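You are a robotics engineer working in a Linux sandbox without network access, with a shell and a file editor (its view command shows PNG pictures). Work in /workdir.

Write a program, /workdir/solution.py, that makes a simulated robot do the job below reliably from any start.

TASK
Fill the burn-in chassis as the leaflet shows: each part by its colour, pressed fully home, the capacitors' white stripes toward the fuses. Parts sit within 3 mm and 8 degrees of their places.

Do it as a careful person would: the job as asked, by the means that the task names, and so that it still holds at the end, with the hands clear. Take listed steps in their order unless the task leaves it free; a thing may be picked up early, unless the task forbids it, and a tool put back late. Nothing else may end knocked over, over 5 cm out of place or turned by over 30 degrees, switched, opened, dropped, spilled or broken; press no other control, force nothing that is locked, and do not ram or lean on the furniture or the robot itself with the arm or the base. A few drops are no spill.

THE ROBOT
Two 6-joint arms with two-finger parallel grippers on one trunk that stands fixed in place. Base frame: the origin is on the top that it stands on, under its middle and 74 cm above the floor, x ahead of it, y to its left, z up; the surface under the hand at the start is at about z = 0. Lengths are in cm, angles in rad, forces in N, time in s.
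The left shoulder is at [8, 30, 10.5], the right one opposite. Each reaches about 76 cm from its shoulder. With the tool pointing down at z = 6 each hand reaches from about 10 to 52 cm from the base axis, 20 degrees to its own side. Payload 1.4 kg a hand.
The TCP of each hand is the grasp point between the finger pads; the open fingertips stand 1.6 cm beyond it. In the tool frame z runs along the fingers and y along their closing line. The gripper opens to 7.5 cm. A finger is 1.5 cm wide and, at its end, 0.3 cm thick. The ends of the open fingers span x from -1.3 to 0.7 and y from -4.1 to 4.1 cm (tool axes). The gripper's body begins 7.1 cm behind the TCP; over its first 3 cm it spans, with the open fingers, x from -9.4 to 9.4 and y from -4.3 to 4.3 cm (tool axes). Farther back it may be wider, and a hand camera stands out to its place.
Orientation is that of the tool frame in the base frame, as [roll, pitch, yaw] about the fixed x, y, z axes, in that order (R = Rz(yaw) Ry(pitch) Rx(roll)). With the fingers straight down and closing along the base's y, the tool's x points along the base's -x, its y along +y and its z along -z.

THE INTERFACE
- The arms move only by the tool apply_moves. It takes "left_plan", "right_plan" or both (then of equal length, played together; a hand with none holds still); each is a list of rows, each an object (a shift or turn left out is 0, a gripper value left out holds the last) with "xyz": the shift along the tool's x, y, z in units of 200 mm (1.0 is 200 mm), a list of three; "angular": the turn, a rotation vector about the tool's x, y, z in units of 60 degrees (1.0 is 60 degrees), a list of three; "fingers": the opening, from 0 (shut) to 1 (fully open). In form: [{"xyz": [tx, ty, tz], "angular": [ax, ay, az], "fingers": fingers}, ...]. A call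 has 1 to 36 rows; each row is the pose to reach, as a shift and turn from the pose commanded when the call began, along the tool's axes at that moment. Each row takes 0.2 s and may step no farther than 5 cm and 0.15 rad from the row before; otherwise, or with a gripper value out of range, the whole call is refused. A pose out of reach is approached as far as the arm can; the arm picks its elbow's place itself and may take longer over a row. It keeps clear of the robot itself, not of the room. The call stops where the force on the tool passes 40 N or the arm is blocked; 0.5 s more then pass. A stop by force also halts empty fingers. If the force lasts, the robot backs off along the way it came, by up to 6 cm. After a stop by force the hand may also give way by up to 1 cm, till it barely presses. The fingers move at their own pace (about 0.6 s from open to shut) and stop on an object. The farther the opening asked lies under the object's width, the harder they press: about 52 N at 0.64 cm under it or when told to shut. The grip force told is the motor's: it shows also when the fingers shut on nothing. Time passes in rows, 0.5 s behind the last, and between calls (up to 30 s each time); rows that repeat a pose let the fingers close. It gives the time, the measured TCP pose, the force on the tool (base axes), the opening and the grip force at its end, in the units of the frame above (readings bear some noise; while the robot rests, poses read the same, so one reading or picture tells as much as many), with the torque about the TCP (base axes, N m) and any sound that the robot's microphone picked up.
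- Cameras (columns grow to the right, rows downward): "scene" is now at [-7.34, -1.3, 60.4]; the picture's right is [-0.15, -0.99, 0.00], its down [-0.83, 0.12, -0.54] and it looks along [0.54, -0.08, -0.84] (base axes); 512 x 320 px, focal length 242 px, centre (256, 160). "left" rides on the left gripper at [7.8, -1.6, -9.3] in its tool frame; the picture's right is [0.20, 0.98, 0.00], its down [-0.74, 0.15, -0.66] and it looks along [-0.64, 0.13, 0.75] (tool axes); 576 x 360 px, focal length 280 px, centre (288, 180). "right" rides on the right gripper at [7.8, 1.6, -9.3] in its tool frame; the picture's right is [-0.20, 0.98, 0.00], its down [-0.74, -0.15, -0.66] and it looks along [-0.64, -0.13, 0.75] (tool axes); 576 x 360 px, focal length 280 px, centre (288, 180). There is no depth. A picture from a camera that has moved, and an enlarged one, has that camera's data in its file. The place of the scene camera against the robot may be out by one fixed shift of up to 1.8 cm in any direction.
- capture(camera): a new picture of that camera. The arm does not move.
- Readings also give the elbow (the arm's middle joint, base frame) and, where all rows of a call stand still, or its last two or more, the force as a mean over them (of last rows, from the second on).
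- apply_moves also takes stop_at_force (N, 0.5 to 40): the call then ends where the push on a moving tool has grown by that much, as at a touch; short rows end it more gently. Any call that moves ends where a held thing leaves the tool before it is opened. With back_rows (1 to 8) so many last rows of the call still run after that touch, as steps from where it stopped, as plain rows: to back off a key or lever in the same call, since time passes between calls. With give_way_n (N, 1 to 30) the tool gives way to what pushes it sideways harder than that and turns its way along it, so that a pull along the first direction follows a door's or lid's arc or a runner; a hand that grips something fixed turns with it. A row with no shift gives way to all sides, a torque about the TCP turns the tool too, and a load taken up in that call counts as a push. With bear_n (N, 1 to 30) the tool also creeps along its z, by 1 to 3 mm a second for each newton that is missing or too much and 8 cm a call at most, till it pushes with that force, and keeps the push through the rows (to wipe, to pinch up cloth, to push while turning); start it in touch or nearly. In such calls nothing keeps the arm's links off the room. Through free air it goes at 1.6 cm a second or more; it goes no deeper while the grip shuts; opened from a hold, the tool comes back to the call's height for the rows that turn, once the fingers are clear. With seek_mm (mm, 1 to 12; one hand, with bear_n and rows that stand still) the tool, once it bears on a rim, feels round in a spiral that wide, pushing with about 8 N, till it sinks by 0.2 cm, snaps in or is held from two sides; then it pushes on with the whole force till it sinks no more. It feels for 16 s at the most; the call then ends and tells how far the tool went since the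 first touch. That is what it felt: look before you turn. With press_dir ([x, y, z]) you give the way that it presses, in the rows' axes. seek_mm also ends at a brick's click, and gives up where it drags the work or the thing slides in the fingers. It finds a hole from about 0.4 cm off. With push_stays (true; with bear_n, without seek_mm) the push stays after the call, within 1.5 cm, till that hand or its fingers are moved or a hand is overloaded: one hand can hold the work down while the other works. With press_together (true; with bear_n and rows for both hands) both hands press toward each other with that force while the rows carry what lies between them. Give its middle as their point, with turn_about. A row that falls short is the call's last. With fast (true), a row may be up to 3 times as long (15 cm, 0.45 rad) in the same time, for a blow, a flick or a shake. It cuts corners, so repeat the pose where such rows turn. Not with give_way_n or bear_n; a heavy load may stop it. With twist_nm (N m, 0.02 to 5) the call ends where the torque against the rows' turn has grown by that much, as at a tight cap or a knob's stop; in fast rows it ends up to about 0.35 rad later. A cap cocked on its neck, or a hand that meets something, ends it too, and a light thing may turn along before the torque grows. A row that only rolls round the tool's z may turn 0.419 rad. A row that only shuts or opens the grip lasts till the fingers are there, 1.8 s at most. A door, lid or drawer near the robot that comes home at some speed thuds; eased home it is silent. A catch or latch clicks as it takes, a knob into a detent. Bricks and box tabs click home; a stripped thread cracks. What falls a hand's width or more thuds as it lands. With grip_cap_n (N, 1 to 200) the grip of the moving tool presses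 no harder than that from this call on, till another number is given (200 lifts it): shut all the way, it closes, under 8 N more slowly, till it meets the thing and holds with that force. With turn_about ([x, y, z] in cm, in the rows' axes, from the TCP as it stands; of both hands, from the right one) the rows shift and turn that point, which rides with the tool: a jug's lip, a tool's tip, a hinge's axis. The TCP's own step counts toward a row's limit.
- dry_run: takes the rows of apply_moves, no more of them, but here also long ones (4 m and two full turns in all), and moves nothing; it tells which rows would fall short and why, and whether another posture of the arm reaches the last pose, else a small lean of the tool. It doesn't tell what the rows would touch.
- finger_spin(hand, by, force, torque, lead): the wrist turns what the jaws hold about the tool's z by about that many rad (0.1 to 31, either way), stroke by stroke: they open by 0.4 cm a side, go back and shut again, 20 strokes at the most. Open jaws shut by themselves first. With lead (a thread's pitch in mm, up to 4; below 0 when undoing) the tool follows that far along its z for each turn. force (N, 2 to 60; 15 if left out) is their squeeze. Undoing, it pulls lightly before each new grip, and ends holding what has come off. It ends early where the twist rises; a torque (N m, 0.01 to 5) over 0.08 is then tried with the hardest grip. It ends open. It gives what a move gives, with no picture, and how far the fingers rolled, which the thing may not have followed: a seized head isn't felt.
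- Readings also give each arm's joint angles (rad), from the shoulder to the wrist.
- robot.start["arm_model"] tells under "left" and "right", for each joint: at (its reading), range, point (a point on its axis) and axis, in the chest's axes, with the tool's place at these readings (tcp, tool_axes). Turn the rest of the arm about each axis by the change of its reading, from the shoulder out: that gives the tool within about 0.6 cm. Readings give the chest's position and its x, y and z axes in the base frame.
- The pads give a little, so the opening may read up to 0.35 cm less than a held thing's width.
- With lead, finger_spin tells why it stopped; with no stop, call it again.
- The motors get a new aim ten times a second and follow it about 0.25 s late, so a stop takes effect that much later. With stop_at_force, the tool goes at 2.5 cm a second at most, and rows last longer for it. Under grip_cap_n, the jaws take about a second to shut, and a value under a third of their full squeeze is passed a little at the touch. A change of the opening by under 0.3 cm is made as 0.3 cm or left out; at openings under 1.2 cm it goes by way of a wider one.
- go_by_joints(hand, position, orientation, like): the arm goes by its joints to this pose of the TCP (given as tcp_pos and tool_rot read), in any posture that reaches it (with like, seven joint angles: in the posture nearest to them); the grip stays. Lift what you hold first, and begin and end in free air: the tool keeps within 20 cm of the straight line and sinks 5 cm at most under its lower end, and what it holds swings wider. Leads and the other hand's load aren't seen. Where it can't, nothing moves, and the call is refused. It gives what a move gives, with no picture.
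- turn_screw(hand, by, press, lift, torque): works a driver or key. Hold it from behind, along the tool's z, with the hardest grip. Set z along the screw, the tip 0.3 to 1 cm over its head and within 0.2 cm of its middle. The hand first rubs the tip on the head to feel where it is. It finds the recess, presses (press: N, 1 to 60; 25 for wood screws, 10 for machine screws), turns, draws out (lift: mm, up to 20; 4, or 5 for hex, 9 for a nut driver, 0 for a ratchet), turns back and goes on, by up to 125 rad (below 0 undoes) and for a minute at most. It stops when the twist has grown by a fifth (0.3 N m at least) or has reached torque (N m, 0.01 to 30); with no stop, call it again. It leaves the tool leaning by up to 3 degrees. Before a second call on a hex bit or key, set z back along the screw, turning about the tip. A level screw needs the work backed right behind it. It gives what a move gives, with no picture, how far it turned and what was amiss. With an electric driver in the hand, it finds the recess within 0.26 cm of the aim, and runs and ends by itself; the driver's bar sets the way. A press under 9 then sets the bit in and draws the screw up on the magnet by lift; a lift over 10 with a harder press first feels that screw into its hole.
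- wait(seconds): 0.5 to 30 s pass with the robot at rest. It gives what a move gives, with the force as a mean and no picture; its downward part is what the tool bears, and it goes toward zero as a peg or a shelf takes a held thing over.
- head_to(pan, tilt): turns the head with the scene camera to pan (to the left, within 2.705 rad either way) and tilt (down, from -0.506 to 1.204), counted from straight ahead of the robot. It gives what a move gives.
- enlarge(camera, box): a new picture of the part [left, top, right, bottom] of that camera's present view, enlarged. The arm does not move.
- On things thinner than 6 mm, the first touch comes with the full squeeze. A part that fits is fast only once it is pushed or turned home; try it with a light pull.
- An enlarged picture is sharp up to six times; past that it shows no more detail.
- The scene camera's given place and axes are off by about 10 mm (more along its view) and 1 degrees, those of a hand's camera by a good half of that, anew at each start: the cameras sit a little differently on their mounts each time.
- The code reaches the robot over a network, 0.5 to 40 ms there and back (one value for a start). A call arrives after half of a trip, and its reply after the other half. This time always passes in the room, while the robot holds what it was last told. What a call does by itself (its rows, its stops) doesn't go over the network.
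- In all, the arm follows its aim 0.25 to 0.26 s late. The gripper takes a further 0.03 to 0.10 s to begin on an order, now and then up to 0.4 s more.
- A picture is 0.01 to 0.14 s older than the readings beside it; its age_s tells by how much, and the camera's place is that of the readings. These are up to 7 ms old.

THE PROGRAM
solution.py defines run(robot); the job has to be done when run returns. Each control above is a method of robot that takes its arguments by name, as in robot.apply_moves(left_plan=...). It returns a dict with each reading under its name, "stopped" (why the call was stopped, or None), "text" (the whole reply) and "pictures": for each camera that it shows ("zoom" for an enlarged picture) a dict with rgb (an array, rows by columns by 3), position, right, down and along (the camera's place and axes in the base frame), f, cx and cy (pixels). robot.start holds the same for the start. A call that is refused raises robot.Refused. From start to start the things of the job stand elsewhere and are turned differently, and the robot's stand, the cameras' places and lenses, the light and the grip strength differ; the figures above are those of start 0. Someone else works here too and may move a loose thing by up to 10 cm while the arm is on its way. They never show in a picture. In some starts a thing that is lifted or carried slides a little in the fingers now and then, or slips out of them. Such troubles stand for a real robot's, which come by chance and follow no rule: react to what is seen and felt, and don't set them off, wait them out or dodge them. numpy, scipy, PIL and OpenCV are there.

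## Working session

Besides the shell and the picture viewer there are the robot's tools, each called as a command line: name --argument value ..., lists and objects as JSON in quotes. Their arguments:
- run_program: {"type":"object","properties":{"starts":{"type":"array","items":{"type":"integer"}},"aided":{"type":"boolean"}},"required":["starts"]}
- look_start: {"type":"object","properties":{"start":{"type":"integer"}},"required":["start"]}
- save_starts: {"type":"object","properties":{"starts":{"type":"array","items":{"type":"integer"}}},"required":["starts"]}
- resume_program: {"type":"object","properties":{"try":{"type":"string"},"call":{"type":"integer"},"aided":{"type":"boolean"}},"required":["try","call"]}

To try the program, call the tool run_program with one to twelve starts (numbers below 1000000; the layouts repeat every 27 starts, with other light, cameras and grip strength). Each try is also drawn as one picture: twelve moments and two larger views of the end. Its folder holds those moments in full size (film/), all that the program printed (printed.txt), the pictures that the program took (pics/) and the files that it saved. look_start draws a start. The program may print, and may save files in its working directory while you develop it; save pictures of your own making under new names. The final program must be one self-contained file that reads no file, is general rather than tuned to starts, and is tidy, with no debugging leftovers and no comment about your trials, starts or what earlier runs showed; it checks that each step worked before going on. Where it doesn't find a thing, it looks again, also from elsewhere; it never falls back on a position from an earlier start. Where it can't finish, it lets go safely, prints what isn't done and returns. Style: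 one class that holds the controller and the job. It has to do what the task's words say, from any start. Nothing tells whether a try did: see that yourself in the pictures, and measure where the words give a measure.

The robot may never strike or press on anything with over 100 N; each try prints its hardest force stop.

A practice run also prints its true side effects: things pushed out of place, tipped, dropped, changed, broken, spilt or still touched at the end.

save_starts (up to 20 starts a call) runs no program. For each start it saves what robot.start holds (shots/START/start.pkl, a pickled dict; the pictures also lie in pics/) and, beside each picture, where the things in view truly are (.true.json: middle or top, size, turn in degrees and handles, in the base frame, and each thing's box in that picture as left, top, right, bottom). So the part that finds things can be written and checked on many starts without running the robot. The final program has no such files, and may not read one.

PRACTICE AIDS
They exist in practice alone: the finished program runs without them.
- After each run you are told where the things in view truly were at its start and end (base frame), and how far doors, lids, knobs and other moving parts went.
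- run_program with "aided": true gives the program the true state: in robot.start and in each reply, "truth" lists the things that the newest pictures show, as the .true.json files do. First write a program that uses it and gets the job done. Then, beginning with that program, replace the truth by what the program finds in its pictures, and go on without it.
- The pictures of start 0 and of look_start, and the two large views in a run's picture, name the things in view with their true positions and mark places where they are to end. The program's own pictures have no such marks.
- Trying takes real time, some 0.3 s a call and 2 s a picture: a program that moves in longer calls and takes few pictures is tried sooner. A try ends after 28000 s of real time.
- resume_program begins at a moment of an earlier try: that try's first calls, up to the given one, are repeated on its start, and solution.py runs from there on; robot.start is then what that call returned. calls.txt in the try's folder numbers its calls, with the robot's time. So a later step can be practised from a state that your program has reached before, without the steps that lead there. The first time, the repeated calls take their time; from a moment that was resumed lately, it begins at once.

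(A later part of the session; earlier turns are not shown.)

```bash
cd /workdir; wc -l src/*.py; cat src/00_head.py src/10_geom.py src/20_models.py src/25_hand.py
```

```text
    18 src/00_head.py
   188 src/10_geom.py
   207 src/20_models.py
   102 src/25_hand.py
   370 src/30_vision.py
   134 src/35_find.py
   167 src/40_plan.py
   247 src/50_ctl.py
   215 src/55_cal.py
   227 src/60_plan.py
   455 src/70_job.py
     4 src/90_run.py
  2334 total
"""Fill the burn-in chassis as its leaflet shows.

Each part is found with the head and hand cameras, picked up however it lies, passed from
hand to hand until it is held pins down, lined up over its socket by eye and pressed home.

Lengths are in cm. The world frame lies on the table under the middle of the chassis, with x
from the fuses to the capacitors. A part's frame lies in the middle of its body, with z along
its pins and, on a capacitor, x toward the stripe.
"""
from itertools import product
from types import SimpleNamespace as Record

import cv2
import numpy as np
from scipy.optimize import least_squares
from scipy.spatial import ConvexHull
from scipy.spatial.transform import Rotation


# ---------------------------------------------------------------- geometry

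EX, EY, EZ = np.eye(3)
DOWN = np.diag([-1.0, 1.0, -1.0])
HALF_TURN = np.diag([-1.0, -1.0, 1.0, 1.0])


def length(v):
    return np.linalg.norm(v, axis=-1)


def unit(v):
    return v / np.maximum(length(v), 1e-9)[..., None]


def ramp(x, low, high):
    return np.clip((x - low) / (high - low), 0, 1)


def turn(vector):
    """Rotation matrices of rotation vectors."""
    vector = np.array(vector, float)
    return Rotation.from_rotvec(vector.reshape(-1, 3)).as_matrix().reshape(vector.shape + (3,))


def about(axis, angle):
    return turn(np.asarray(angle, float)[..., None] * axis)


def rotvec(matrix):
    return Rotation.from_matrix(matrix.reshape(-1, 3, 3)).as_rotvec().reshape(matrix.shape[:-1])


def rigid(rotation=np.eye(3), at=(0, 0, 0)):
    """Poses from rotations and positions."""
    at = np.asarray(at, float)
    pose = np.zeros(np.broadcast_shapes(rotation.shape[:-2], at.shape[:-1]) + (4, 4))
    pose[..., :3, :3], pose[..., :3, 3], pose[..., 3, 3] = rotation, at, 1
    return pose


def shift(vector):
    return rigid(at=vector)


def invert(pose):
    back = pose[..., :3, :3].swapaxes(-1, -2)
    return rigid(back, -(back @ pose[..., :3, 3:])[..., 0])


def carry(pose, points):
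    """The points (n, 3) as each of the poses carries them."""
    return np.asarray(points) @ pose[..., :3, :3].swapaxes(-1, -2) + pose[..., None, :3, 3]


def nudge(pose, step):
    """The pose shifted by step[:3] and turned about its own origin by step[3:]."""
    step = np.asarray(step, float)
    return rigid(turn(step[..., 3:]) @ pose[..., :3, :3], pose[..., :3, 3] + step[..., :3])


def gap(start, end):
    """The step that nudges one pose to the other."""
    spin = rotvec(end[..., :3, :3] @ start[..., :3, :3].swapaxes(-1, -2))
    return np.concatenate([end[..., :3, 3] - start[..., :3, 3], spin], -1)


def levelled(pose):
    """The pose set flat on the table."""
    return rigid(about(EZ, np.arctan2(pose[1, 0], pose[0, 0])), pose[:3, 3] * (1, 1, 0))


def grid(*axes):
    return np.stack(np.meshgrid(*axes, indexing="ij"), -1).reshape(-1, len(axes)).astype(float)


def corners(centre, half):
    return np.asarray(centre) + grid(*[(-h, h) for h in half])


def drum(radius, levels, sides=12, centre=(0, 0)):
    """Corner points of an upright cylinder."""
    angle, z = grid(np.arange(sides) * 2 * np.pi / sides, levels).T
    return np.c_[centre[0] + radius * np.cos(angle), centre[1] + radius * np.sin(angle), z]


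def solid(points):
    """The convex body spanned by the points: its corners and its face planes."""
    planes = np.unique(ConvexHull(points).equations.round(4) + 0.0, axis=0)
    return Record(points=np.asarray(points, float), planes=planes)


def moved(body, pose):
    return Record(points=carry(pose, body.points), planes=body.planes @ invert(pose))


def distance(bodies, points, limit=3.0):
    """How far each point is outside the nearest body, up to the limit; negative inside."""
    flat = np.ascontiguousarray(points.reshape(-1, 3).T, np.float32)
    nearest = np.full(flat.shape[1], limit, np.float32)
    for body in bodies:
        near = np.ones(len(nearest), bool)
        for axis, low, high in zip(flat, body.points.min(0), body.points.max(0)):
            near &= (axis > np.float32(low - limit)) & (axis < np.float32(high + limit))
        index = np.flatnonzero(near)
        planes = body.planes.astype(np.float32)
        outside = (planes[:, :3] @ flat.take(index, 1) + planes[:, 3:]).max(0)
        nearest[index] = np.minimum(nearest[index], outside)
    return nearest.reshape(points.shape[:-1])


def pierce(body, origin, rays):
    """How many ray lengths from the origin each ray enters the body; infinite if it misses."""
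    height = body.planes[:, :3] @ origin + body.planes[:, 3]
    rate = body.planes[:, :3] @ rays.T + 1e-12
    cross = -height[:, None] / rate
    enter = np.where(rate < 0, cross, 0).max(0)
    leave = np.where(rate > 0, cross, np.inf).min(0)
    return np.where(enter < leave, enter, np.inf)


def hidden_share(bodies, eyes, points):
    """How many of the points the bodies hide from each of the eyes, from 0 to 1."""
    return np.mean([np.min([pierce(body, point, eyes - point) for body in bodies], 0) < 1 for point in points], 0)


# ---------------------------------------------------------------- arm kinematics

JOINTS = [0, 1, 3, 4, 5, 6]


def make_chain(model, chest):
    """An arm's kinematics. Its joints count from the posture of the model, wrist squared."""
    axes = unit(np.array(model["axis"])[JOINTS]) @ chest[:3, :3].T
    signs = np.sign(np.sum(axes * [EZ, EY, EY, EY, -EX, -EZ], 1))
    limits = (np.array(model["range"]) - np.array(model["at"])[:, None])[JOINTS]
    limits = np.sort(limits * signs[:, None], 1)
    tool = Rotation.from_matrix(np.array(model["tool_axes"]).T).as_matrix()
    chain = Record(axes=axes * signs[:, None], tool=chest @ rigid(tool, model["tcp"]),
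                   points=carry(chest, np.array(model["point"])[JOINTS]))
    square = np.arcsin(chain.axes[5] @ chain.axes[1]) * np.eye(6)[4]
    chain.tool, chain.points, chain.axes = forward(chain, square)
    chain.low, chain.high = limits.T - square
    points, axes = chain.points, chain.axes
    chain.wrist = points[5] + axes[5] * ((points[4] - points[5]) @ axes[5])
    return chain


def forward(chain, q):
    """The tool's pose, and a point and the axis of each joint, at these joint angles."""
    pose, points, axes = rigid(at=np.zeros(q.shape[:-1] + (3,))), [], []
    for i, (point, axis) in enumerate(zip(chain.points, chain.axes)):
        points.append(pose[..., :3, :3] @ point + pose[..., :3, 3])
        axes.append(pose[..., :3, :3] @ axis)
        spin = about(axis, q[..., i])
        pose = pose @ rigid(spin, point - spin @ point)
    return pose @ chain.tool, np.stack(points, -2), np.stack(axes, -2)


def inverse(chain, pose):
    """The joint angles for tool poses, and whether the arm is long enough for them."""
    points, axes = chain.points, chain.axes
    side, out = axes[1], np.cross(axes[1], axes[0])
    motion = pose @ invert(chain.tool)
    wrist = motion[..., :3, :3] @ chain.wrist + motion[..., :3, 3] - points[0]
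    radius = np.maximum(np.hypot(wrist @ out, wrist @ side), 1.0)
    offset = (chain.wrist - points[0]) @ side
    swing = np.arctan2(wrist @ side, wrist @ out) - np.arcsin(offset / radius)
    basis = np.array([axes[4], axes[1], axes[5]])
    rest = basis @ about(axes[0], -swing) @ motion[..., :3, :3] @ basis.T
    pitch = np.arctan2(rest[..., 0, 2], rest[..., 2, 2])
    yaw = -np.arcsin(np.clip(rest[..., 1, 2], -1, 1))
    roll = np.arctan2(rest[..., 1, 0], rest[..., 1, 1])
    shoulder, elbow, bend, end = (np.r_[points[1:4], [chain.wrist]] - points[0]) @ (out + 1j * axes[0])
    goal = radius + 1j * (wrist @ axes[0]) - (end - bend) * np.exp(-1j * pitch) - shoulder
    upper, fore = elbow - shoulder, bend - elbow
    cosine = (abs(goal) ** 2 - abs(upper) ** 2 - abs(fore) ** 2) / (2 * abs(upper * fore))
    fold = np.arccos(np.clip(cosine, -1, 1)) + np.angle(fore / upper)
    lift = -np.angle(goal / (upper + fore * np.exp(-1j * fold)))
    flex = (pitch - lift - fold + np.pi) % (2 * np.pi) - np.pi
    return np.stack([swing, lift, fold, flex, yaw, roll], -1), abs(cosine) < 1


def jacobian(chain, q, point):
    """How a point that rides with the tool shifts, and how the tool turns, with each joint."""
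    _, points, axes = forward(chain, q)
    return np.r_[np.cross(axes, point - points).T, axes.T]


# ---------------------------------------------------------------- the kit

SOCKET_TOP = 4.2
PANEL_TOP = 3.65
BOARD_TOP = 0.8
STRIPE = 0.48  # half the angle that a capacitor's stripe spans
DISC = 0.87  # radius of the bare metal on a capacitor's top

# half: half sizes of the body; label: those of the print on its top; pin: the length of its pins;
# pins: x, y and half sizes of each of them.
KINDS = {
    "capacitor": Record(half=(1.24, 1.24, 1.97), bevel=0.15, pin=0.86, socket=(1.6, 1.6),
                        pins=[(x, 0, 0.08, 0.08) for x in (-0.5, 0.5)]),
    "relay": Record(half=(1.3, 1.4, 1.5), bevel=0.17, label=(0.6, 0.65), pin=1.1, socket=(1.7, 1.8),
                    pins=[(x, 0, 0.04, 0.26) for x in (-0.75, 0.75)]
                    + [(0, y, 0.26, 0.04) for y in (-0.8, 0.8)]),
    "link": Record(half=(0.6, 1.55, 1.29), bevel=0.33, label=(0.075, 0.95), pin=1.6, socket=(1.6, 1.9),
                   pins=[(0, y, 0.16, 0.16) for y in (-0.95, 0.95)]),
    "fuse": Record(half=(0.44, 1.45, 1.12), bevel=0.1, label=(0.25, 0.45), pin=1.16, socket=(1.6, 1.9),
                   pins=[(0, y, 0.04, 0.36) for y in (-0.8, 0.8)]),
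}
COLOURS = {"relay": ("orange",), "link": ("red",), "capacitor": ("blue", "brown"), "fuse": ("blue", "yellow")}
# The parts that a patch of each colour may belong to.
LOOKALIKES = {"blue": [("capacitor", "blue"), ("fuse", "blue")], "red": [("link", "red")],
              "orange": [("capacitor", "brown"), ("relay", "orange")], "yellow": [("fuse", "yellow")]}
FLANGE = Record(centre=(0, 0, -0.93), half=(0.53, 1.54, 0.19))  # the rim on a fuse's top

# The sockets, in the order of the leaflet's steps.
SOCKETS = {
    "C1": ("capacitor", 5.3, 10.8), "C2": ("capacitor", 5.3, 5.4),
    "C3": ("capacitor", 5.3, 0.0), "C4": ("capacitor", 5.3, -5.4),
    "K1": ("relay", -0.1, 8.1), "K2": ("relay", -0.1, 2.7), "K3": ("relay", -0.1, -2.7),
    "J1": ("link", 5.3, -10.8), "J2": ("link", -0.1, -10.8),
    "F1": ("fuse", -5.3, 10.8), "F2": ("fuse", -5.3, 5.4),
    "F3": ("fuse", -5.3, 0.0), "F4": ("fuse", -5.3, -5.4),
}
SOCKET_SPOTS = np.array([(x, y, SOCKET_TOP) for _, x, y in SOCKETS.values()])
HOLE_PLAY = 0.1  # how far a hole is wider than its pin on each side
CHASSIS_HALF = (8.7, 14.2)
PANEL = Record(centre=(0.09, 0, 3.57), half=(8.3, 13.81))  # the green within the chassis' white rim
HOLDERS = [(9.1, 19), (9.1, 25), (9.1, -19), (9.1, -25), (1.1, 19), (1.1, 25.5), (1.1, -19), (1.1, -25.5),
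           (-6.9, 19), (-6.9, 25.5), (-6.9, -19), (-6.9, -25.5), (-12.4, 19)]

BOARD = Record(centre=(-1, 0), half=(16, 36))  # the kit board under the chassis and the holders
WORK_AREA = Record(centre=(-3, 0), half=(31, 52))  # where loose parts are looked for
TOUR = grid((8, -6, -20), (22, -22, 36, -36, 0), [1])  # where the hands' cameras look for them

# The green panel in the leaflet's view from above: its corners as places on the chassis, the
# heights of its lower and upper edge, its width, and the standing leaflet around its middle.
PANEL_CORNERS = grid((-8.1, 8.1), (-13.5, 13.5))
PANEL_LEVELS = (2.6, 9.9)
PANEL_WIDTH = 12.9
LEAFLET = np.array([(x, y, z) for x, z in ((-3.5, 0), (10.0, 26.6), (16.0, 0)) for y in (-8.5, 33.8)])

TINT, PALE, METAL, PRINT = range(4)  # what a patch of surface looks like


def block(x, y, half, low, high):
    return corners((x, y, (low + high) / 2), (*half, (high - low) / 2))


def rounded(centre, half, bevel):
    """Points on the corners of a box with rounded edges."""
    ball = unit(grid(*[(0, 0.45, 1)] * 3)[1:]) * bevel + np.subtract(half, bevel)
    return np.concatenate([centre + ball * signs for signs in corners((0, 0, 0), (1, 1, 1))])


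def spread(half, step):
    """The middles of equal pieces, about a step long, of the range from -half to half."""
    count = max(1, round(2 * half / step))
    return ((np.arange(count) + 0.5) / count * 2 - 1) * half


def box_skin(centre, half, step, look):
    """Patches on a box, as rows of position, normal, area and look."""
    faces = []
    for axis, sign in product(range(3), (-1, 1)):
        points = grid(*[[sign * h] if i == axis else spread(h, step) for i, h in enumerate(half)])
        area = 4 * np.prod(half) / half[axis] / len(points)
        faces.append(np.c_[points + centre, np.tile([*np.eye(3)[axis] * sign, area, look], (len(points), 1))])
    return np.concatenate(faces)


def on_stripe(points, margin=0.0):
    return (abs(np.arctan2(points[:, 1], points[:, 0])) < STRIPE + margin) & (points[:, 2] < 1.35)


def part_skin(name, step):
    """Patches on a part's body, label and pins; the small ones count for more than their area."""
    kind = KINDS[name]
    skin = box_skin((0, 0, 0), kind.half, step, TINT)
    if name == "capacitor":
        radius, _, half = kind.half
        ends = skin[(skin[:, 5] != 0) & (length(skin[:, :2]) < radius)]
        ends[(ends[:, 2] < 0) & (length(ends[:, :2]) < DISC), 7] = PALE
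        angle, z = grid(spread(np.pi, step / radius), spread(half, step)).T
        out = np.c_[np.cos(angle), np.sin(angle)]
        area = np.full(len(z), 4 * np.pi * radius * half / len(z))
        skin = np.r_[ends, np.c_[out * radius, z, out, 0 * z, area, 0 * z]]
        skin[on_stripe(skin), 7] = PALE
        label = skin[:0]
    else:
        label = box_skin((0, 0, 0), (*kind.label, kind.half[2]), step * 0.8, PRINT)
        label = label[label[:, 5] < 0]
        label[:, 6] = 0.09 * skin[:, 6].sum() / len(label)
    pins = [box_skin((x, y, kind.half[2] + kind.pin / 2), (hx, hy, kind.pin / 2), step * 0.8, METAL)
            for x, y, hx, hy in kind.pins]
    pins = np.concatenate(pins)
    pins[:, 6] *= np.clip(0.25 * skin[:, 6].sum() / pins[:, 6].sum(), 1, 5)
    return np.r_[skin, label, pins]


def ring_marks(centre, radius, normal, count):
    """The edge of a round mark, as rows of position, direction into the mark and normal."""
    out = drum(1, [0], count)
    return np.c_[centre + out * radius, -out, np.tile(normal, (count, 1))]


def oblong_marks(centre, half, normal, step):
    """The edge of an oblong mark, in the same form."""
    rim = box_skin(centre, (*half, 1e-3), step, 0)
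    rim = rim[rim[:, 5] == 0]
    return np.c_[rim[:, :3], -rim[:, 3:6], np.tile(normal, (len(rim), 1))]


def look_alike_turns(name):
    """The turns that leave a part's outline nearly the same; the first is no turn."""
    if name == "capacitor":
        spins = about(EY, [[0], [np.pi]]) @ about(EZ, np.arange(24) * np.pi / 12)
    else:
        spins, half = Rotation.create_group("O").as_matrix().round(), KINDS[name].half
        spins = spins[abs(abs(spins) @ half - half).max(1) < 0.4]
        spins = spins[np.argsort(-np.trace(spins, 0, 1, 2))]
    return rigid(spins.reshape(-1, 3, 3))


def part_shape(name):
    """What the cameras and the planner know of a kind of part."""
    kind = KINDS[name]
    radius, _, half = kind.half
    pieces, marks = [rounded((0, 0, 0), kind.half, kind.bevel)], np.zeros((0, 9))
    body = corners((0, 0, 0), kind.half)
    if name == "fuse":
        pieces.append(rounded(FLANGE.centre, FLANGE.half, kind.bevel))
    if name == "capacitor":
        body = drum(radius, (-half, half))
        pieces = [np.concatenate([
            drum(radius - kind.bevel * (1 - np.cos(a)), np.array([-1, 1]) * (half - kind.bevel * (1 - np.sin(a))), 48)
            for a in np.linspace(0, np.pi / 2, 4)])]
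        marks = ring_marks(-half * EZ, DISC, -EZ, 36)
        marks = marks[~on_stripe(marks, 0.2)]
        for sign, z in product((-1, 1), np.linspace(-1.6, 1.0, 20)):
            out, along, _ = about(EZ, sign * STRIPE).T
            marks = np.r_[marks, [[*out * radius + z * EZ, *-sign * along, *out]]]
        for sign, r in product((-1, 1), np.linspace(DISC + 0.1, radius - 0.1, 4)):
            out, along, _ = about(EZ, sign * STRIPE).T
            marks = np.r_[marks, [[*out * r - half * EZ, *-sign * along, *-EZ]]]
    if name == "link":
        marks = oblong_marks(-half * EZ, kind.label, -EZ, 0.1)
    pins = np.concatenate([block(x, y, (hx, hy), half, half + kind.pin) for x, y, hx, hy in kind.pins])
    skin = part_skin(name, 1.1)
    skin = skin[skin[:, 7] <= PALE]
    return Record(name=name, turns=look_alike_turns(name), half=np.array(kind.half), pieces=pieces, marks=marks, body=solid(body),
                  pins=solid(pins), coarse=part_skin(name, 0.42), fine=part_skin(name, 0.14),
                  probes=np.r_[body, skin[:, :3]], area=skin[:, 6].sum() / 4,
                  thin=2 * max(kind.pins[0][2:]) + 0.35, gloss=0.9 if name == "capacitor" else 0.6,
                  tips=np.array([(x, y, half + kind.pin) for x, y, _, _ in kind.pins]))


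def chassis_shape():
    """The white sockets with their holes, on the green panel."""
    pieces, marks = [], [oblong_marks(PANEL.centre, PANEL.half, EZ, 0.5)]
    xy = grid(spread(CHASSIS_HALF[0] - 0.3, 0.9), spread(CHASSIS_HALF[1] - 0.3, 0.9))
    white = np.zeros(len(xy), bool)
    for name, x, y in SOCKETS.values():
        kind = KINDS[name]
        pieces.append(block(x, y, kind.socket, PANEL_TOP, SOCKET_TOP))
        white |= (abs(xy - (x, y)) < kind.socket).all(1)
        for px, py, hx, hy in kind.pins:
            centre = np.array([x + px, y + py, SOCKET_TOP])
            if hx == hy:
                marks.append(ring_marks(centre, hx + HOLE_PLAY, EZ, 10))
            else:
                marks.append(oblong_marks(centre, (hx + HOLE_PLAY, hy + HOLE_PLAY), EZ, 0.25))
    skin = np.c_[xy, np.where(white, SOCKET_TOP, PANEL_TOP), np.tile([*EZ, 0.8], (len(xy), 1)),
                 np.where(white, PALE, TINT)]
    return Record(name="chassis", pieces=pieces, marks=np.concatenate(marks), coarse=skin, gloss=0)


def home_pose(socket):
    """The pose on the chassis of a part that is fully home in the socket."""
    name, x, y = SOCKETS[socket]
    return rigid(DOWN, (x, y, SOCKET_TOP + KINDS[name].half[2]))


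def chassis_bodies():
    blocks = [block(x, y, KINDS[name].socket, 0, SOCKET_TOP) for name, x, y in SOCKETS.values()]
    return [solid(points) for points in blocks + [block(0, 0, CHASSIS_HALF, 0, PANEL_TOP)]]


SHAPES = {name: part_shape(name) for name in KINDS}
CHASSIS = chassis_shape()
CHASSIS_BODIES = chassis_bodies()
GROUND = [solid(block(0, 0, (90, 90), -5, 0)), solid(block(*BOARD.centre, BOARD.half, -1, BOARD_TOP))]
HOLDER_BODIES = [solid(block(x, y, (1.9, 1.6) if (x, y) == HOLDERS[2] else (1.6, 1.9), 0, 2.6)) for x, y in HOLDERS]


# ---------------------------------------------------------------- the gripper, in its tool frame

TIP = 1.6  # how far the fingertips stand beyond the TCP
# Cross sections of a finger: z, least and greatest x, and thickness.
FINGER = np.array([(TIP, -0.55, 0.65, 0.3), (-0.7, -2.6, 0.7, 0.7), (-4.9, -7.3, 0.7, 2.3), (-6.5, -10.0, 0.7, 2.3)])
APEX = np.array([0.7, 0, TIP])  # the corner of the shut fingertips that the hand's camera sees
PALM = Record(centre=(-4.4, 0, -8.0), half=(5.2, 4.4, 2.1))
MOTOR = Record(centre=(-4.4, 0, -15.5), half=(3.2, 3.2, 5.5))
# The points at which a gripper stands out farthest.
OUTPOSTS = np.r_[grid((-9.6, 0.8), (-4.4, 4.4), (-5.5, -10)), grid([10], (-3.6, 3.6), (-7.4, -11.8)),
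                 grid((-7.6, -1.2), (-3.2, 3.2), [-21]), grid([0], (-3, 3), [TIP])]


def camera_blocks(side):
    return [Record(centre=(8.0, 1.4 * side, -9.6), half=(2.0, 2.2, 2.2)),
            Record(centre=(3.0, 0.7 * side, -10.6), half=(3.5, 2.2, 1.2))]


def finger_bodies(width, opened=0.0):
    """The fingers at this opening, with the room that they take in opening further."""
    sections = [np.array([(x, y, z) for x in (low, high) for y in (width / 2, width / 2 + thick + opened)])
                for z, low, high, thick in FINGER]
    return [solid(np.r_[a, b] * (1, sign, 1)) for a, b in zip(sections, sections[1:]) for sign in (-1, 1)]


def hand_bodies(width, sides, opened=0.0):
    """The gripper as convex bodies, with a camera on each of the given sides."""
    blocks = [PALM, MOTOR] + [piece for side in sides for piece in camera_blocks(side)]
    return finger_bodies(width, opened) + [solid(corners(b.centre, b.half)) for b in blocks]


def finger_points(width, opened=0.0):
    """Points all over the fingers, closest together at their tips."""
    points = []
    for z in TIP - np.array([0, 0.4, 0.8, 1.2, 1.7, 2.3, 3.0, 3.8, 4.7, 5.6, 6.5]):
        low, high, thick = (np.interp(-z, -FINGER[:, 0], FINGER[:, i]) for i in (1, 2, 3))
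        across = np.linspace(low, high, 3 if z > 0.5 else 5)
        points.append(grid(across, (width / 2, width / 2 + thick + opened), [z]))
    points = np.concatenate(points)
    return np.r_[points, points * (1, -1, 1)]


def bulk_points(sides):
    """Points on the rest of the gripper."""
    blocks = [PALM, MOTOR] + [piece for side in sides for piece in camera_blocks(side)]
    points = []
    for piece in blocks:
        cells = grid(*[np.linspace(-1, 1, 2 + int(h / 1.6)) for h in piece.half])
        points.append(piece.centre + cells[abs(cells).max(1) == 1] * piece.half)
    return np.concatenate(points)


# ---------------------------------------------------------------- the robot, in its base frame

LAG = np.array([6, 6, 16, 13, 12, 12]) / 1000  # how far friction keeps each joint behind its aim
PLAY = np.array([3.7, 1.4, 0.6, 1.8, 2.0, 4.0]) / 1000  # how far each link trails its motor
SCATTER = np.array([1.3, 2.8, 4.5, 2.5, 2.0, 4.0]) / 1000  # how far a small move of a joint may miss
STIFFNESS = np.array([80, 80, 80, 40, 10, 10]) * 100.0  # N cm a radian
# How far the stand, and each arm's joints, base and tool, may be from where they are told to be.
ERROR_SIZES = np.r_[1.5, 1.5, 0.2, 0.003, 0.003, 0.02,
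                    np.tile(np.repeat([0.03, 0.03, 0.4, 0.015, 0.15, 0.01], 3), 2)]
SHOULDER = np.eye(6)[1]
LIMB = 4.5  # radius of the arm's links
OPEN = 7.5
TRUNK = solid(block(-2, 0, (6, 5), 0, 65))
AISLE = solid(block(30, 66, (40, 19), -10, 80))  # kept free beside the table's left edge
MEETING_ZONE = ((16, -8, 9), (30, 8, 18))  # where a part is passed from hand to hand
PARKING = {"left": rigid(about(EY, -0.35) @ DOWN, (30, 32, 20)),
           "right": rigid(about(EZ, -1.3) @ about(EY, -0.2) @ DOWN, (13, -54, 18))}


def friction_lag(chain, q):
    """How far each joint stays behind its aim; the shoulder's friction grows with its load."""
    _, points, axes = forward(chain, q)
    elbow, wrist = (points[2:4] - points[1]) @ np.cross(axes[1], axes[0])
    return LAG + SHOULDER * 0.137e-3 * abs(1.2 * elbow + 2.5 * wrist + 6)


def own_room(chain, q):
    """How far the gripper stays from the foot and the upper arm of its own arm."""
    pose, points, _ = forward(chain, q)
    hand = carry(pose, OUTPOSTS)
    foot, shoulder, elbow = (points[..., None, i, :] for i in range(3))
    room = []
    for start, end in ((foot - 6 * EZ, foot + 4 * EZ), (shoulder, elbow)):
        along = np.sum((hand - start) * (end - start), -1) / length(end - start) ** 2
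        room.append(length(hand - start - along.clip(0, 1)[..., None] * (end - start)).min(-1))
    return np.minimum(*room) - 6.5


def limb_points(chain, q):
    """Points along the middle of the upper arm, the forearm and the wrist, five on each."""
    points = forward(chain, q)[1][..., 1:5, :]
    along = np.linspace(0, 1, 5)[:, None]
    return points[..., :-1, None, :] * (1 - along) + points[..., 1:, None, :] * along


def limb_body(line):
    ball = unit(np.r_[np.eye(3), -np.eye(3), corners((0, 0, 0), (1, 1, 1))]) * LIMB * 1.1
    return solid(np.r_[line[0] + ball, line[-1] + ball])
```

```bash
cd /workdir; cat src/40_plan.py src/50_ctl.py
```

```text
# ---------------------------------------------------------------- grips: poses of a part in the tool frame

PAD = grid(np.arange(-2.6, 0.7, 0.15), [0], np.arange(TIP - 0.075, -0.7, -0.15))
PAD = PAD[PAD[:, 0] > np.interp(-PAD[:, 2], -FINGER[:, 0], FINGER[:, 1])]
PAD_GIVE = 0.08  # by how much the opening reads less than a held part's width
HOVER = 0.6  # how high the pins are lined up over their holes
BACK_OFF = 4.5  # how far a hand draws back from a part that it has passed on
# The forces that the joints are asked for, their friction included: to get the pins into their
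# holes, to push the part in while it is held, and to press on its top.
ENTERING_FORCE = 16
SEATING_FORCES = (21, 27, 33)
PRESSING_FORCES = (22, 36)
PATIENCE = 16  # setbacks after which a socket is given up
TIGHT = 1.3  # the risk from which a part is pushed into the open before it is picked up
NEVER = 99.0  # the cost of what cannot be done
GRASP_TOLERANCE = np.array([0.08, 0.08, 0.1, 0.03, 0.03, 0.03])
SEAT_TOLERANCE = np.array([0.02, 0.02, 0.12, 0.018, 0.018, 0.018])


def grip_set(shape, leans, rolls, spots, depths):
    """Grips with the fingertips so deep beyond a spot on the part's axis; angles in degrees."""
    lean, roll, spot, depth = grid(leans, rolls, spots, depths).T
    return (rigid(about(EY, np.radians(lean)), (TIP - depth)[:, None] * EZ)
            @ rigid(about(EZ, np.radians(roll)), -spot[:, None] * shape.half[2] * EZ))


def pick_grips(shape):
    rolls = range(0, 360, 15 if shape.name == "capacitor" else 90)
    grips = grip_set(shape, range(0, 360, 15), rolls, (-0.45, 0, 0.45), (0, 0.15, 0.3, 0.5, 0.8))
    return grips[grip_costs(shape, grips) < NEVER]


def passing_grips(shape):
    """The grips with which a hand may take a part from the other."""
    rolls = range(0, 360, 30 if shape.name == "capacitor" else 90)
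    grips = np.r_[grip_set(shape, (-36, -18, 0, 18, 36), rolls, [-1], (1.15, 1.7)),
                  grip_set(shape, (-150, 180, 150), rolls, [1], (1.15, 1.6)),
                  grip_set(shape, (-90, 90), rolls, [0.45], [0.5])]
    return grips[grip_costs(shape, grips) < NEVER]


def grip_widths(shape, grips):
    if shape.name == "capacitor":
        return np.full(grips.shape[:-2], 2 * shape.half[0])
    half = shape.half + 0.07 * (shape.name == "fuse") + KINDS[shape.name].pin / 2 * EZ
    return 2 * half[abs(grips[..., 1, :3]).argmax(-1)]


def grip_costs(shape, grips):
    """How unsure the grips are, by the area on which the pads hold."""
    points = abs(carry(invert(grips), PAD))
    held = (points < shape.half - 0.08).all(-1)
    if shape.name == "capacitor":
        held &= length(points[..., :2]) < 0.45
    area = held.sum(-1) * 0.15 ** 2
    return np.where(area > 0.55, 0.9 * ramp(area, 2.0, 0.55) ** 2, NEVER)


def entry(shape, grip):
    """How far the fingertips go past the nearest point of the part to get to the grip."""
    return TIP - carry(grip, np.r_[shape.body.points, shape.tips])[:, 2].min()


def twins(shape):
    """The turns that leave a part the same."""
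    return np.array([np.eye(4)] if shape.name == "capacitor" else [np.eye(4), HALF_TURN])


def squared(shape, grips):
    """The grips as they are once both pads lie flat on the part."""
    across = grips[..., 1, :3] * (1, 1, 0) + 1e-9 * EX
    if shape.name != "capacitor":
        across = across * (abs(across) == abs(across).max(-1, keepdims=True))
    across = (grips[..., :3, :3] @ unit(across)[..., None])[..., 0]
    spin = unit(np.cross(across, EY)) * np.arccos(across[..., 1:2].clip(-1, 1))
    return nudge(grips, np.concatenate([-grips[..., :3, 3] * EY, spin], -1))


def finger_room(shape, grips, tools, bodies, slack=0.0, opened=0.0):
    """How far the fingers, wider than the part by the slack on each side, are from the bodies."""
    widths, room = grip_widths(shape, grips), np.zeros(len(grips))
    for width in np.unique(widths):
        points = carry(tools[widths == width], finger_points(width + 2 * slack, opened))
        room[widths == width] = distance(bodies, points, 1.5).min(-1)
    return room


def hand_room(shape, grips, others):
    """How far a hand at each of the grips is from a second hand at each of the others."""
    def one_way(first, second):
        tools, widths = invert(second), grip_widths(shape, second)
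        points = [carry(tool, np.r_[finger_points(width, 0.45), OUTPOSTS]) for tool, width in zip(tools, widths)]
        points, own = np.array(points), grip_widths(shape, first)
        hands = {width: hand_bodies(width, (-1, 1), 0.45) for width in np.unique(own)}
        return np.array([distance(hands[width], carry(grip, points), 1.0).min(-1) for grip, width in zip(first, own)])

    return np.minimum(one_way(grips, others), one_way(others, grips).T)


def fit_held(view, part, width, rng):
    """The grip on a part that best explains a view in the tool frame and the fingers' opening."""
    shape = part.shape
    seen = witness(view, shape, part.colour, part.pose)

    def belief(grips, prior):
        steps = gap(prior, grips)
        return -0.12 * ramp(length(steps[..., 3:]), 0.08, 0.4) - 0.06 * ramp(length(steps[..., :3]), 0.2, 0.7)

    def fit_near(prior):
        scatter = np.array([0.3, 0, 0.3, 0.1, 0.15, 0.1])
        found = climb(lambda grips: rate(seen, squared(shape, grips)) + belief(grips, prior),
                      nudge(prior, rng.normal(size=(400, 6)) * scatter * 1.3), scatter / 1.5, 16, rng)
        fits = [refine_held(view, part, grip) for grip in [prior] + distinct(shape, squared(shape, found), 4)]
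        for fit in fits:
            fit.score = rate(seen, fit.pose[None], True)[0] + 0.5 * (fit.share - 1) + belief(fit.pose, prior)
        return max(fits, key=lambda fit: fit.score)

    fit = fit_near(squared(shape, part.pose))
    misfit = (grip_widths(shape, fit.pose @ shape.turns) - PAD_GIVE - width) / 0.2
    part.votes = part.votes + vote(seen, fit.pose) - 0.3 * np.minimum(misfit ** 2, 4)
    if part.votes.max() > part.votes[0] + 0.03:
        best = shape.turns[part.votes.argmax()]
        part.votes = part.votes[abs(best @ shape.turns[:, None] - shape.turns).sum((2, 3)).argmin(1)]
        fit = fit_near(squared(shape, fit.pose @ best))
    fit.shown = tinted_share(view, part, fit.pose)
    return fit


def refine_held(view, part, grip):
    """Fit a held part's outline; it can slide and swing between the pads, and a round one can roll."""
    square = squared(part.shape, grip)
    frame = rigid(about(EY, np.arctan2(square[0, 2], square[2, 2])))
    slack = [0.3, 0.04, 0.3, 0.02, 0.1, 0.3 if part.shape.name == "capacitor" else 0.02]
    fit = refine([reframed(view, frame)], part.shape, part.colour, invert(frame) @ grip, slack,
                 (0.25, 0.2, 0.12, 0.08, 0.05), invert(frame) @ square)
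    fit.pose = frame @ fit.pose
    return fit


def fit_offered(view, part, pose, rng):
    """The pose of a part that the other hand holds at about this pose; the view tells nothing of its distance."""
    sight = unit(pose[:3, 3] - view.pose[:3, 3])
    side = unit(np.cross(view.pose[:3, 1], sight))
    frame = rigid(np.c_[side, np.cross(sight, side), sight])
    view, pose, shape = reframed(view, frame), invert(frame) @ pose, part.shape
    seen = witness(view, shape, part.colour, pose)
    scatter = np.array([0.25, 0.25, 0, 0.02, 0.02, 0.02])
    found = climb(lambda poses: rate(seen, poses) - 0.15 * length(poses[:, :3, 3] - pose[:3, 3]) ** 2,
                  nudge(pose, rng.normal(size=(300, 6)) * scatter), scatter / 2, 8, rng, 6)[0]
    fit = refine([view], shape, part.colour, found, [0.1, 0.1, 0.005, 0.02, 0.02, 0.02], (0.25, 0.15, 0.08, 0.05),
                 rigid(pose[:3, :3], found[:3, 3]))
    fit.votes, fit.pose = vote(seen, fit.pose), frame @ fit.pose
    return fit


def seated_height(view, part, home):
    """How far a part stands above its place; far if it is not seen in the socket, the right way round."""
    seen = witness(view, part.shape, part.colour, home)
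    poses = shift(np.arange(0, KINDS[part.shape.name].pin + 0.2, 0.1)[:, None] * EZ) @ home
    fit = refine([view], part.shape, part.colour, poses[rate(seen, poses, True).argmax()],
                 [0.04, 0.04, 0.5, 0.02, 0.02, 0.05], (0.2, 0.12, 0.08, 0.05))
    right, turned = rate(seen, fit.pose @ [np.eye(4), HALF_TURN], True)
    height = fit.pose[2, 3] - home[2, 3]
    standing = apart(part.shape, fit.pose, shift(height * EZ) @ home) < 0.6
    return height if standing and fit.share > 0.35 and right > max(-0.25, turned - 0.06) else FAR


class ChassisFiller:
    """The controller of both arms and the job. A setback is raised as a RuntimeError."""

    def __init__(self, robot):
        self.robot = robot
        self.rng = np.random.default_rng(1)
        start = robot.start
        chest = rigid(np.array(start["chest axes"]).T, start["chest position"])
        self.head = Record(name="scene", pose=None, gains=np.ones(3), lens=start["pictures"]["scene"])
        self.arms = []
        for name, side in (("left", -1), ("right", 1)):
            self.arms.append(Record(
                name=name, side=side, chain=make_chain(start["arm_model"][name], chest), gains=np.ones(3),
                lens=start["pictures"][name], sense=np.zeros(6), opening=OPEN, held=None, sightings=[]))
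        self.read(start)
        for arm in self.arms:
            arm.mount = invert(forward(arm.chain, arm.q)[0]) @ camera_pose(arm.lens)
            arm.rest = inverse(arm.chain, PARKING[arm.name])[0]
        self.stand = np.eye(4)
        self.errors = np.zeros(len(ERROR_SIZES))
        self.set_errors(self.errors)
        self.chassis = None
        self.leaflet = []
        self.wanted = {}  # the colour for each socket
        self.loose = []
        self.visited = []  # each place to which a hand has been sent for a part
        self.placed = {}  # the part in each socket
        self.done = set()  # the sockets whose parts are home
        self.setbacks = dict.fromkeys(SOCKETS, 0)
        self.tables = {}
        self.meetings = None

    def other(self, arm):
        return self.arms[arm is self.arms[0]]

    # ------------------------------------------------------------ joint control

    def read(self, reply):
        """Take in the readings of a reply."""
        for arm in self.arms:
            spin = Rotation.from_euler("xyz", reply[arm.name + "_tool_rot"]).as_matrix()
            arm.q = inverse(arm.chain, rigid(spin, reply[arm.name + "_tcp_pos"]))[0]
            arm.angles = arm.q - PLAY * arm.sense
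            arm.width = reply[arm.name + "_width"]
            arm.force = np.array(reply[arm.name + "_wrist_force"])

    def anchor(self, arm):
        """Command the pose that the arm is in, so that later rows start from a known pose."""
        arm.aim = np.clip(arm.q, arm.chain.low + 0.01, arm.chain.high - 0.01)
        pose = forward(arm.chain, arm.aim)[0]
        try:
            self.read(self.robot.go_by_joints(
                hand=arm.name, position=pose[:3, 3].tolist(),
                orientation=Rotation.from_matrix(pose[:3, :3]).as_euler("xyz").tolist()))
            arm.adrift = False
        except self.robot.Refused:
            arm.aim, arm.adrift = arm.q, True

    def play(self, arm, aims, opening=None, **options):
        """Send the joints through these aims; a move that is cut short is a setback."""
        path = [arm.aim]
        for aim in np.clip(aims, arm.chain.low + 0.005, arm.chain.high - 0.005):
            poses = forward(arm.chain, np.linspace(path[-1], aim, 9))[0]
            steps = gap(poses[:-1], poses[1:])
            rows = 8 * max(length(steps[:, :3]).max() / 4.6, length(steps[:, 3:]).max() / 0.14)
            path += list(np.linspace(path[-1], aim, int(rows) + 2)[1:])
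        while len(path) > 1:
            poses = forward(arm.chain, np.array(path[:37]))[0]
            steps = gap(np.eye(4), invert(poses[0]) @ poses[1:])
            steps = steps[np.maximum.accumulate(length(steps[:, 3:])) < 2.9]  # under half a turn a call
            plan = [{"xyz": (step[:3] / 20).tolist(), "angular": (step[3:] * 3 / np.pi).tolist()} for step in steps]
            if opening is not None:
                arm.opening = min(opening, OPEN)
                plan[0]["fingers"] = arm.opening / OPEN
            reply = self.robot.apply_moves(**{arm.name + "_plan": plan}, **options)
            self.read(reply)
            path = path[len(plan):]
            arm.aim = path[0]
            if reply["stopped"] or "out of reach" in reply["text"] or "would meet" in reply["text"]:
                for each in self.arms:  # a stop changes the commanded pose of both hands
                    self.anchor(each)
                raise RuntimeError(reply["stopped"] or "the arm fell short")

    def drive(self, arm, path, opening=None):
        """Take the links along a path of angles, each aim leading by what friction holds back."""
        aims, aim, reached = [], arm.aim, arm.angles
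        for angles in path:
            moving = abs(angles - reached) > 0.001
            arm.sense = np.where(moving, np.sign(angles - reached), arm.sense)
            reached = np.where(moving, angles, reached)
            aim = np.where(moving, angles + arm.sense * (friction_lag(arm.chain, angles) + PLAY), aim)
            aims.append(aim)
        self.play(arm, aims + [aim], opening)

    def relax(self, arm):
        """Aim each joint at where it is, so that it does not creep on."""
        self.play(arm, [arm.q])

    def set_fingers(self, arm, opening):
        self.play(arm, [arm.aim], opening)

    def tool(self, arm, angles=None):
        """The tool's pose in the world, now or at the given angles."""
        angles = arm.angles if angles is None else angles
        return arm.base @ forward(arm.chain, angles + arm.offsets)[0] @ arm.tip

    def solve(self, arm, poses):
        """The angles for tool poses in the world, and how far these are from a limit."""
        angles, reachable = inverse(arm.chain, invert(arm.base) @ poses @ invert(arm.tip))
        angles = angles - arm.offsets
        margins = np.minimum(angles - arm.chain.low, arm.chain.high - angles) - (0, 0, 0, 0, 0.25, 0)
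        return angles, np.where(reachable, margins.min(-1), -1.0)

    def glide(self, arm, goal, step=1.0):
        """Take the tool straight toward a pose, so many cm a row, as far as the arm reaches."""
        start = self.tool(arm)
        way = gap(start, goal)
        count = int(max(length(way[:3]), length(way[3:]) * 12) / step) + 1
        angles, margins = self.solve(arm, nudge(start, np.arange(1, count + 1)[:, None] / count * way))
        within = np.flatnonzero(margins > -0.05)
        if not len(within):
            raise RuntimeError("the pose is out of reach")
        self.drive(arm, angles[:within[-1] + 1])

    def press(self, arm, point, *forces):
        """Push a point of the tool straight down with each of the forces in turn, then ease off."""
        try:
            for force in forces:
                spot = carry(forward(arm.chain, arm.q)[0], [point])[0]
                aim = arm.q - force * jacobian(arm.chain, arm.q, spot)[2] / STIFFNESS
                self.play(arm, np.r_[np.linspace(arm.aim, aim, 6)[1:], [aim] * 2])
            self.relax(arm)
        except RuntimeError:
            pass  # the robot has eased off by itself; what the push did is looked at next

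    def best_step(self, arm, grip, goal, tolerance):
        """The step of the joints that most surely takes what rides at the grip to the goal.

        Each joint that moves adds its scatter, so a small step is left to the finest joints.
        """
        pose = self.tool(arm) @ grip
        rates = gap(pose, self.tool(arm, arm.angles + 1e-4 * np.eye(6)) @ grip).T * 1e4 / tolerance[:, None]
        error = gap(pose, goal) / tolerance
        choices = grid(*[(0, 1)] * 6)
        steps = np.linalg.pinv(rates * choices[:, None], 1e-6) @ error
        misses = length(steps @ rates.T - error) ** 2 + choices @ (length(rates.T) * SCATTER) ** 2
        ends = arm.angles + steps
        allowed = (((ends > arm.chain.low + 0.02) & (ends < arm.chain.high - 0.02)) | (choices == 0)).all(1)
        return steps[np.argmin(misses + 1e6 * ~(allowed & (abs(steps).max(1) < 0.3)))]

    def steer(self, arm, goal, tolerance, tries=2):
        """Bring the tool to a nearby pose, within the tolerance of each coordinate if it can."""
        for _ in range(tries):
            if length(gap(self.tool(arm), goal) / tolerance) < 1.5:
                break
            step = self.best_step(arm, np.eye(4), goal, tolerance)
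            if step.any():
                self.drive(arm, np.linspace(arm.angles, arm.angles + step, 3)[1:])

    # ------------------------------------------------------------ what stands where, and routes through it

    def hand(self, arm, angles=None):
        """The bodies of the gripper and of what it holds, now or at the given angles."""
        bodies = hand_bodies(arm.width, [arm.side]) + (part_bodies(arm.held) if arm.held else [])
        return [moved(body, self.tool(arm, angles)) for body in bodies]

    def limbs(self, arm, angles=None):
        lines = limb_points(arm.chain, (arm.angles if angles is None else angles) + arm.offsets)
        return [limb_body(carry(arm.base, line)) for line in lines]

    def frame(self, arm):
        """What stands still around the robot itself."""
        return [moved(body, arm.base) for body in (TRUNK, AISLE)]

    def home(self, socket):
        return self.chassis @ home_pose(socket)

    def loose_bodies(self, without=None):
        return [body for part in self.loose if part is not without for body in part_bodies(part)]

    def fittings(self, without=None):
        """The leaflet and the parts in their sockets."""
        return self.leaflet + [moved(part.shape.body, self.home(socket))
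                               for socket, part in self.placed.items() if part is not without]

    def furniture(self):
        """What stands on the kit board, besides the parts."""
        return HOLDER_BODIES + [moved(body, self.chassis) for body in CHASSIS_BODIES]

    def things(self, without=None):
        """The table and all that is on it, if need be without one part."""
        if self.chassis is None:
            return []
        return GROUND + self.furniture() + self.fittings(without) + self.loose_bodies(without)

    def obstacles(self, arm):
        other = self.other(arm)
        return self.things() + self.frame(arm) + self.hand(other) + self.limbs(other)

    def headroom(self, arm, angles, bodies, width=OPEN):
        """How far the arm, with what it holds, is from the bodies at each of these angles."""
        points = [finger_points(width), bulk_points([arm.side])]
        points += [body.points for body in part_bodies(arm.held)] if arm.held else []
        hand = distance(bodies, carry(self.tool(arm, angles), np.concatenate(points)), 6.0).min(-1)
        limbs = limb_points(arm.chain, angles + arm.offsets)[:, 1:].reshape(len(angles), -1, 3)
        limbs = distance(bodies, carry(arm.base, limbs), 6.0 + LIMB).min(-1) - LIMB
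        return np.min([hand, limbs, own_room(arm.chain, angles)], 0)

    def route(self, arm, goal, width):
        """Angles to pass through, so that the arm gets to the goal clear of everything."""
        bodies, start, up = self.obstacles(arm), arm.angles, -SHOULDER
        routes = [[start + a * up, goal + b * up] for a, b in product((0, 0.12, 0.25, 0.45), repeat=2)]
        routes += [[start + 0.15 * up, (start + goal) / 2 + 0.3 * up + detour, goal + 0.15 * up]
                   for detour in self.rng.normal(size=(30, 6)) * (0.25, 0.25, 0.3, 0.4, 0.3, 0.3)]
        routes = [np.clip([start, *vias, goal], arm.chain.low + 0.02, arm.chain.high - 0.02) for vias in routes]
        best, least = None, np.inf
        for vias in sorted(routes, key=lambda vias: (abs(np.diff(vias, axis=0)) @ (3, 3, 2, 1, 1, 1)).sum()):
            angles = np.concatenate([np.linspace(a, b, int(abs(b - a) @ (30, 30, 20, 12, 10, 6) / 1.5) + 2)
                                     for a, b in zip(vias, vias[1:])])
            room = self.headroom(arm, angles, bodies, width)
            poses = self.tool(arm, angles)
            gone = np.cumsum(np.r_[0, length(gap(poses[:-1], poses[1:]) * (1, 1, 1, 8, 8, 8))])
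            needed = np.minimum(room[0] + 0.2 * gone, room[-1] + 0.2 * (gone[-1] - gone)).clip(max=2.8)
            if (needed - room).max() < least:
                best, least = vias, (needed - room).max()
            if least < 0.3:
                break
        if least > 2:
            raise RuntimeError("there is no clear way")
        return best[1:]

    def travel(self, arm, goal, opening=None):
        """Take the arm to these angles through free air."""
        vias = self.route(arm, goal, max(arm.width, opening or 0))
        self.drive(arm, np.repeat(vias, 2, axis=0)[:-1], opening)
        if arm.adrift:
            self.anchor(arm)

    def park(self, arm):
        if abs(arm.rest - arm.angles).max() > 0.05:
            self.travel(arm, arm.rest)

    def parked(self, arm):
        """The bodies of an arm once it is parked."""
        return self.hand(arm, arm.rest) + self.limbs(arm, arm.rest)
```

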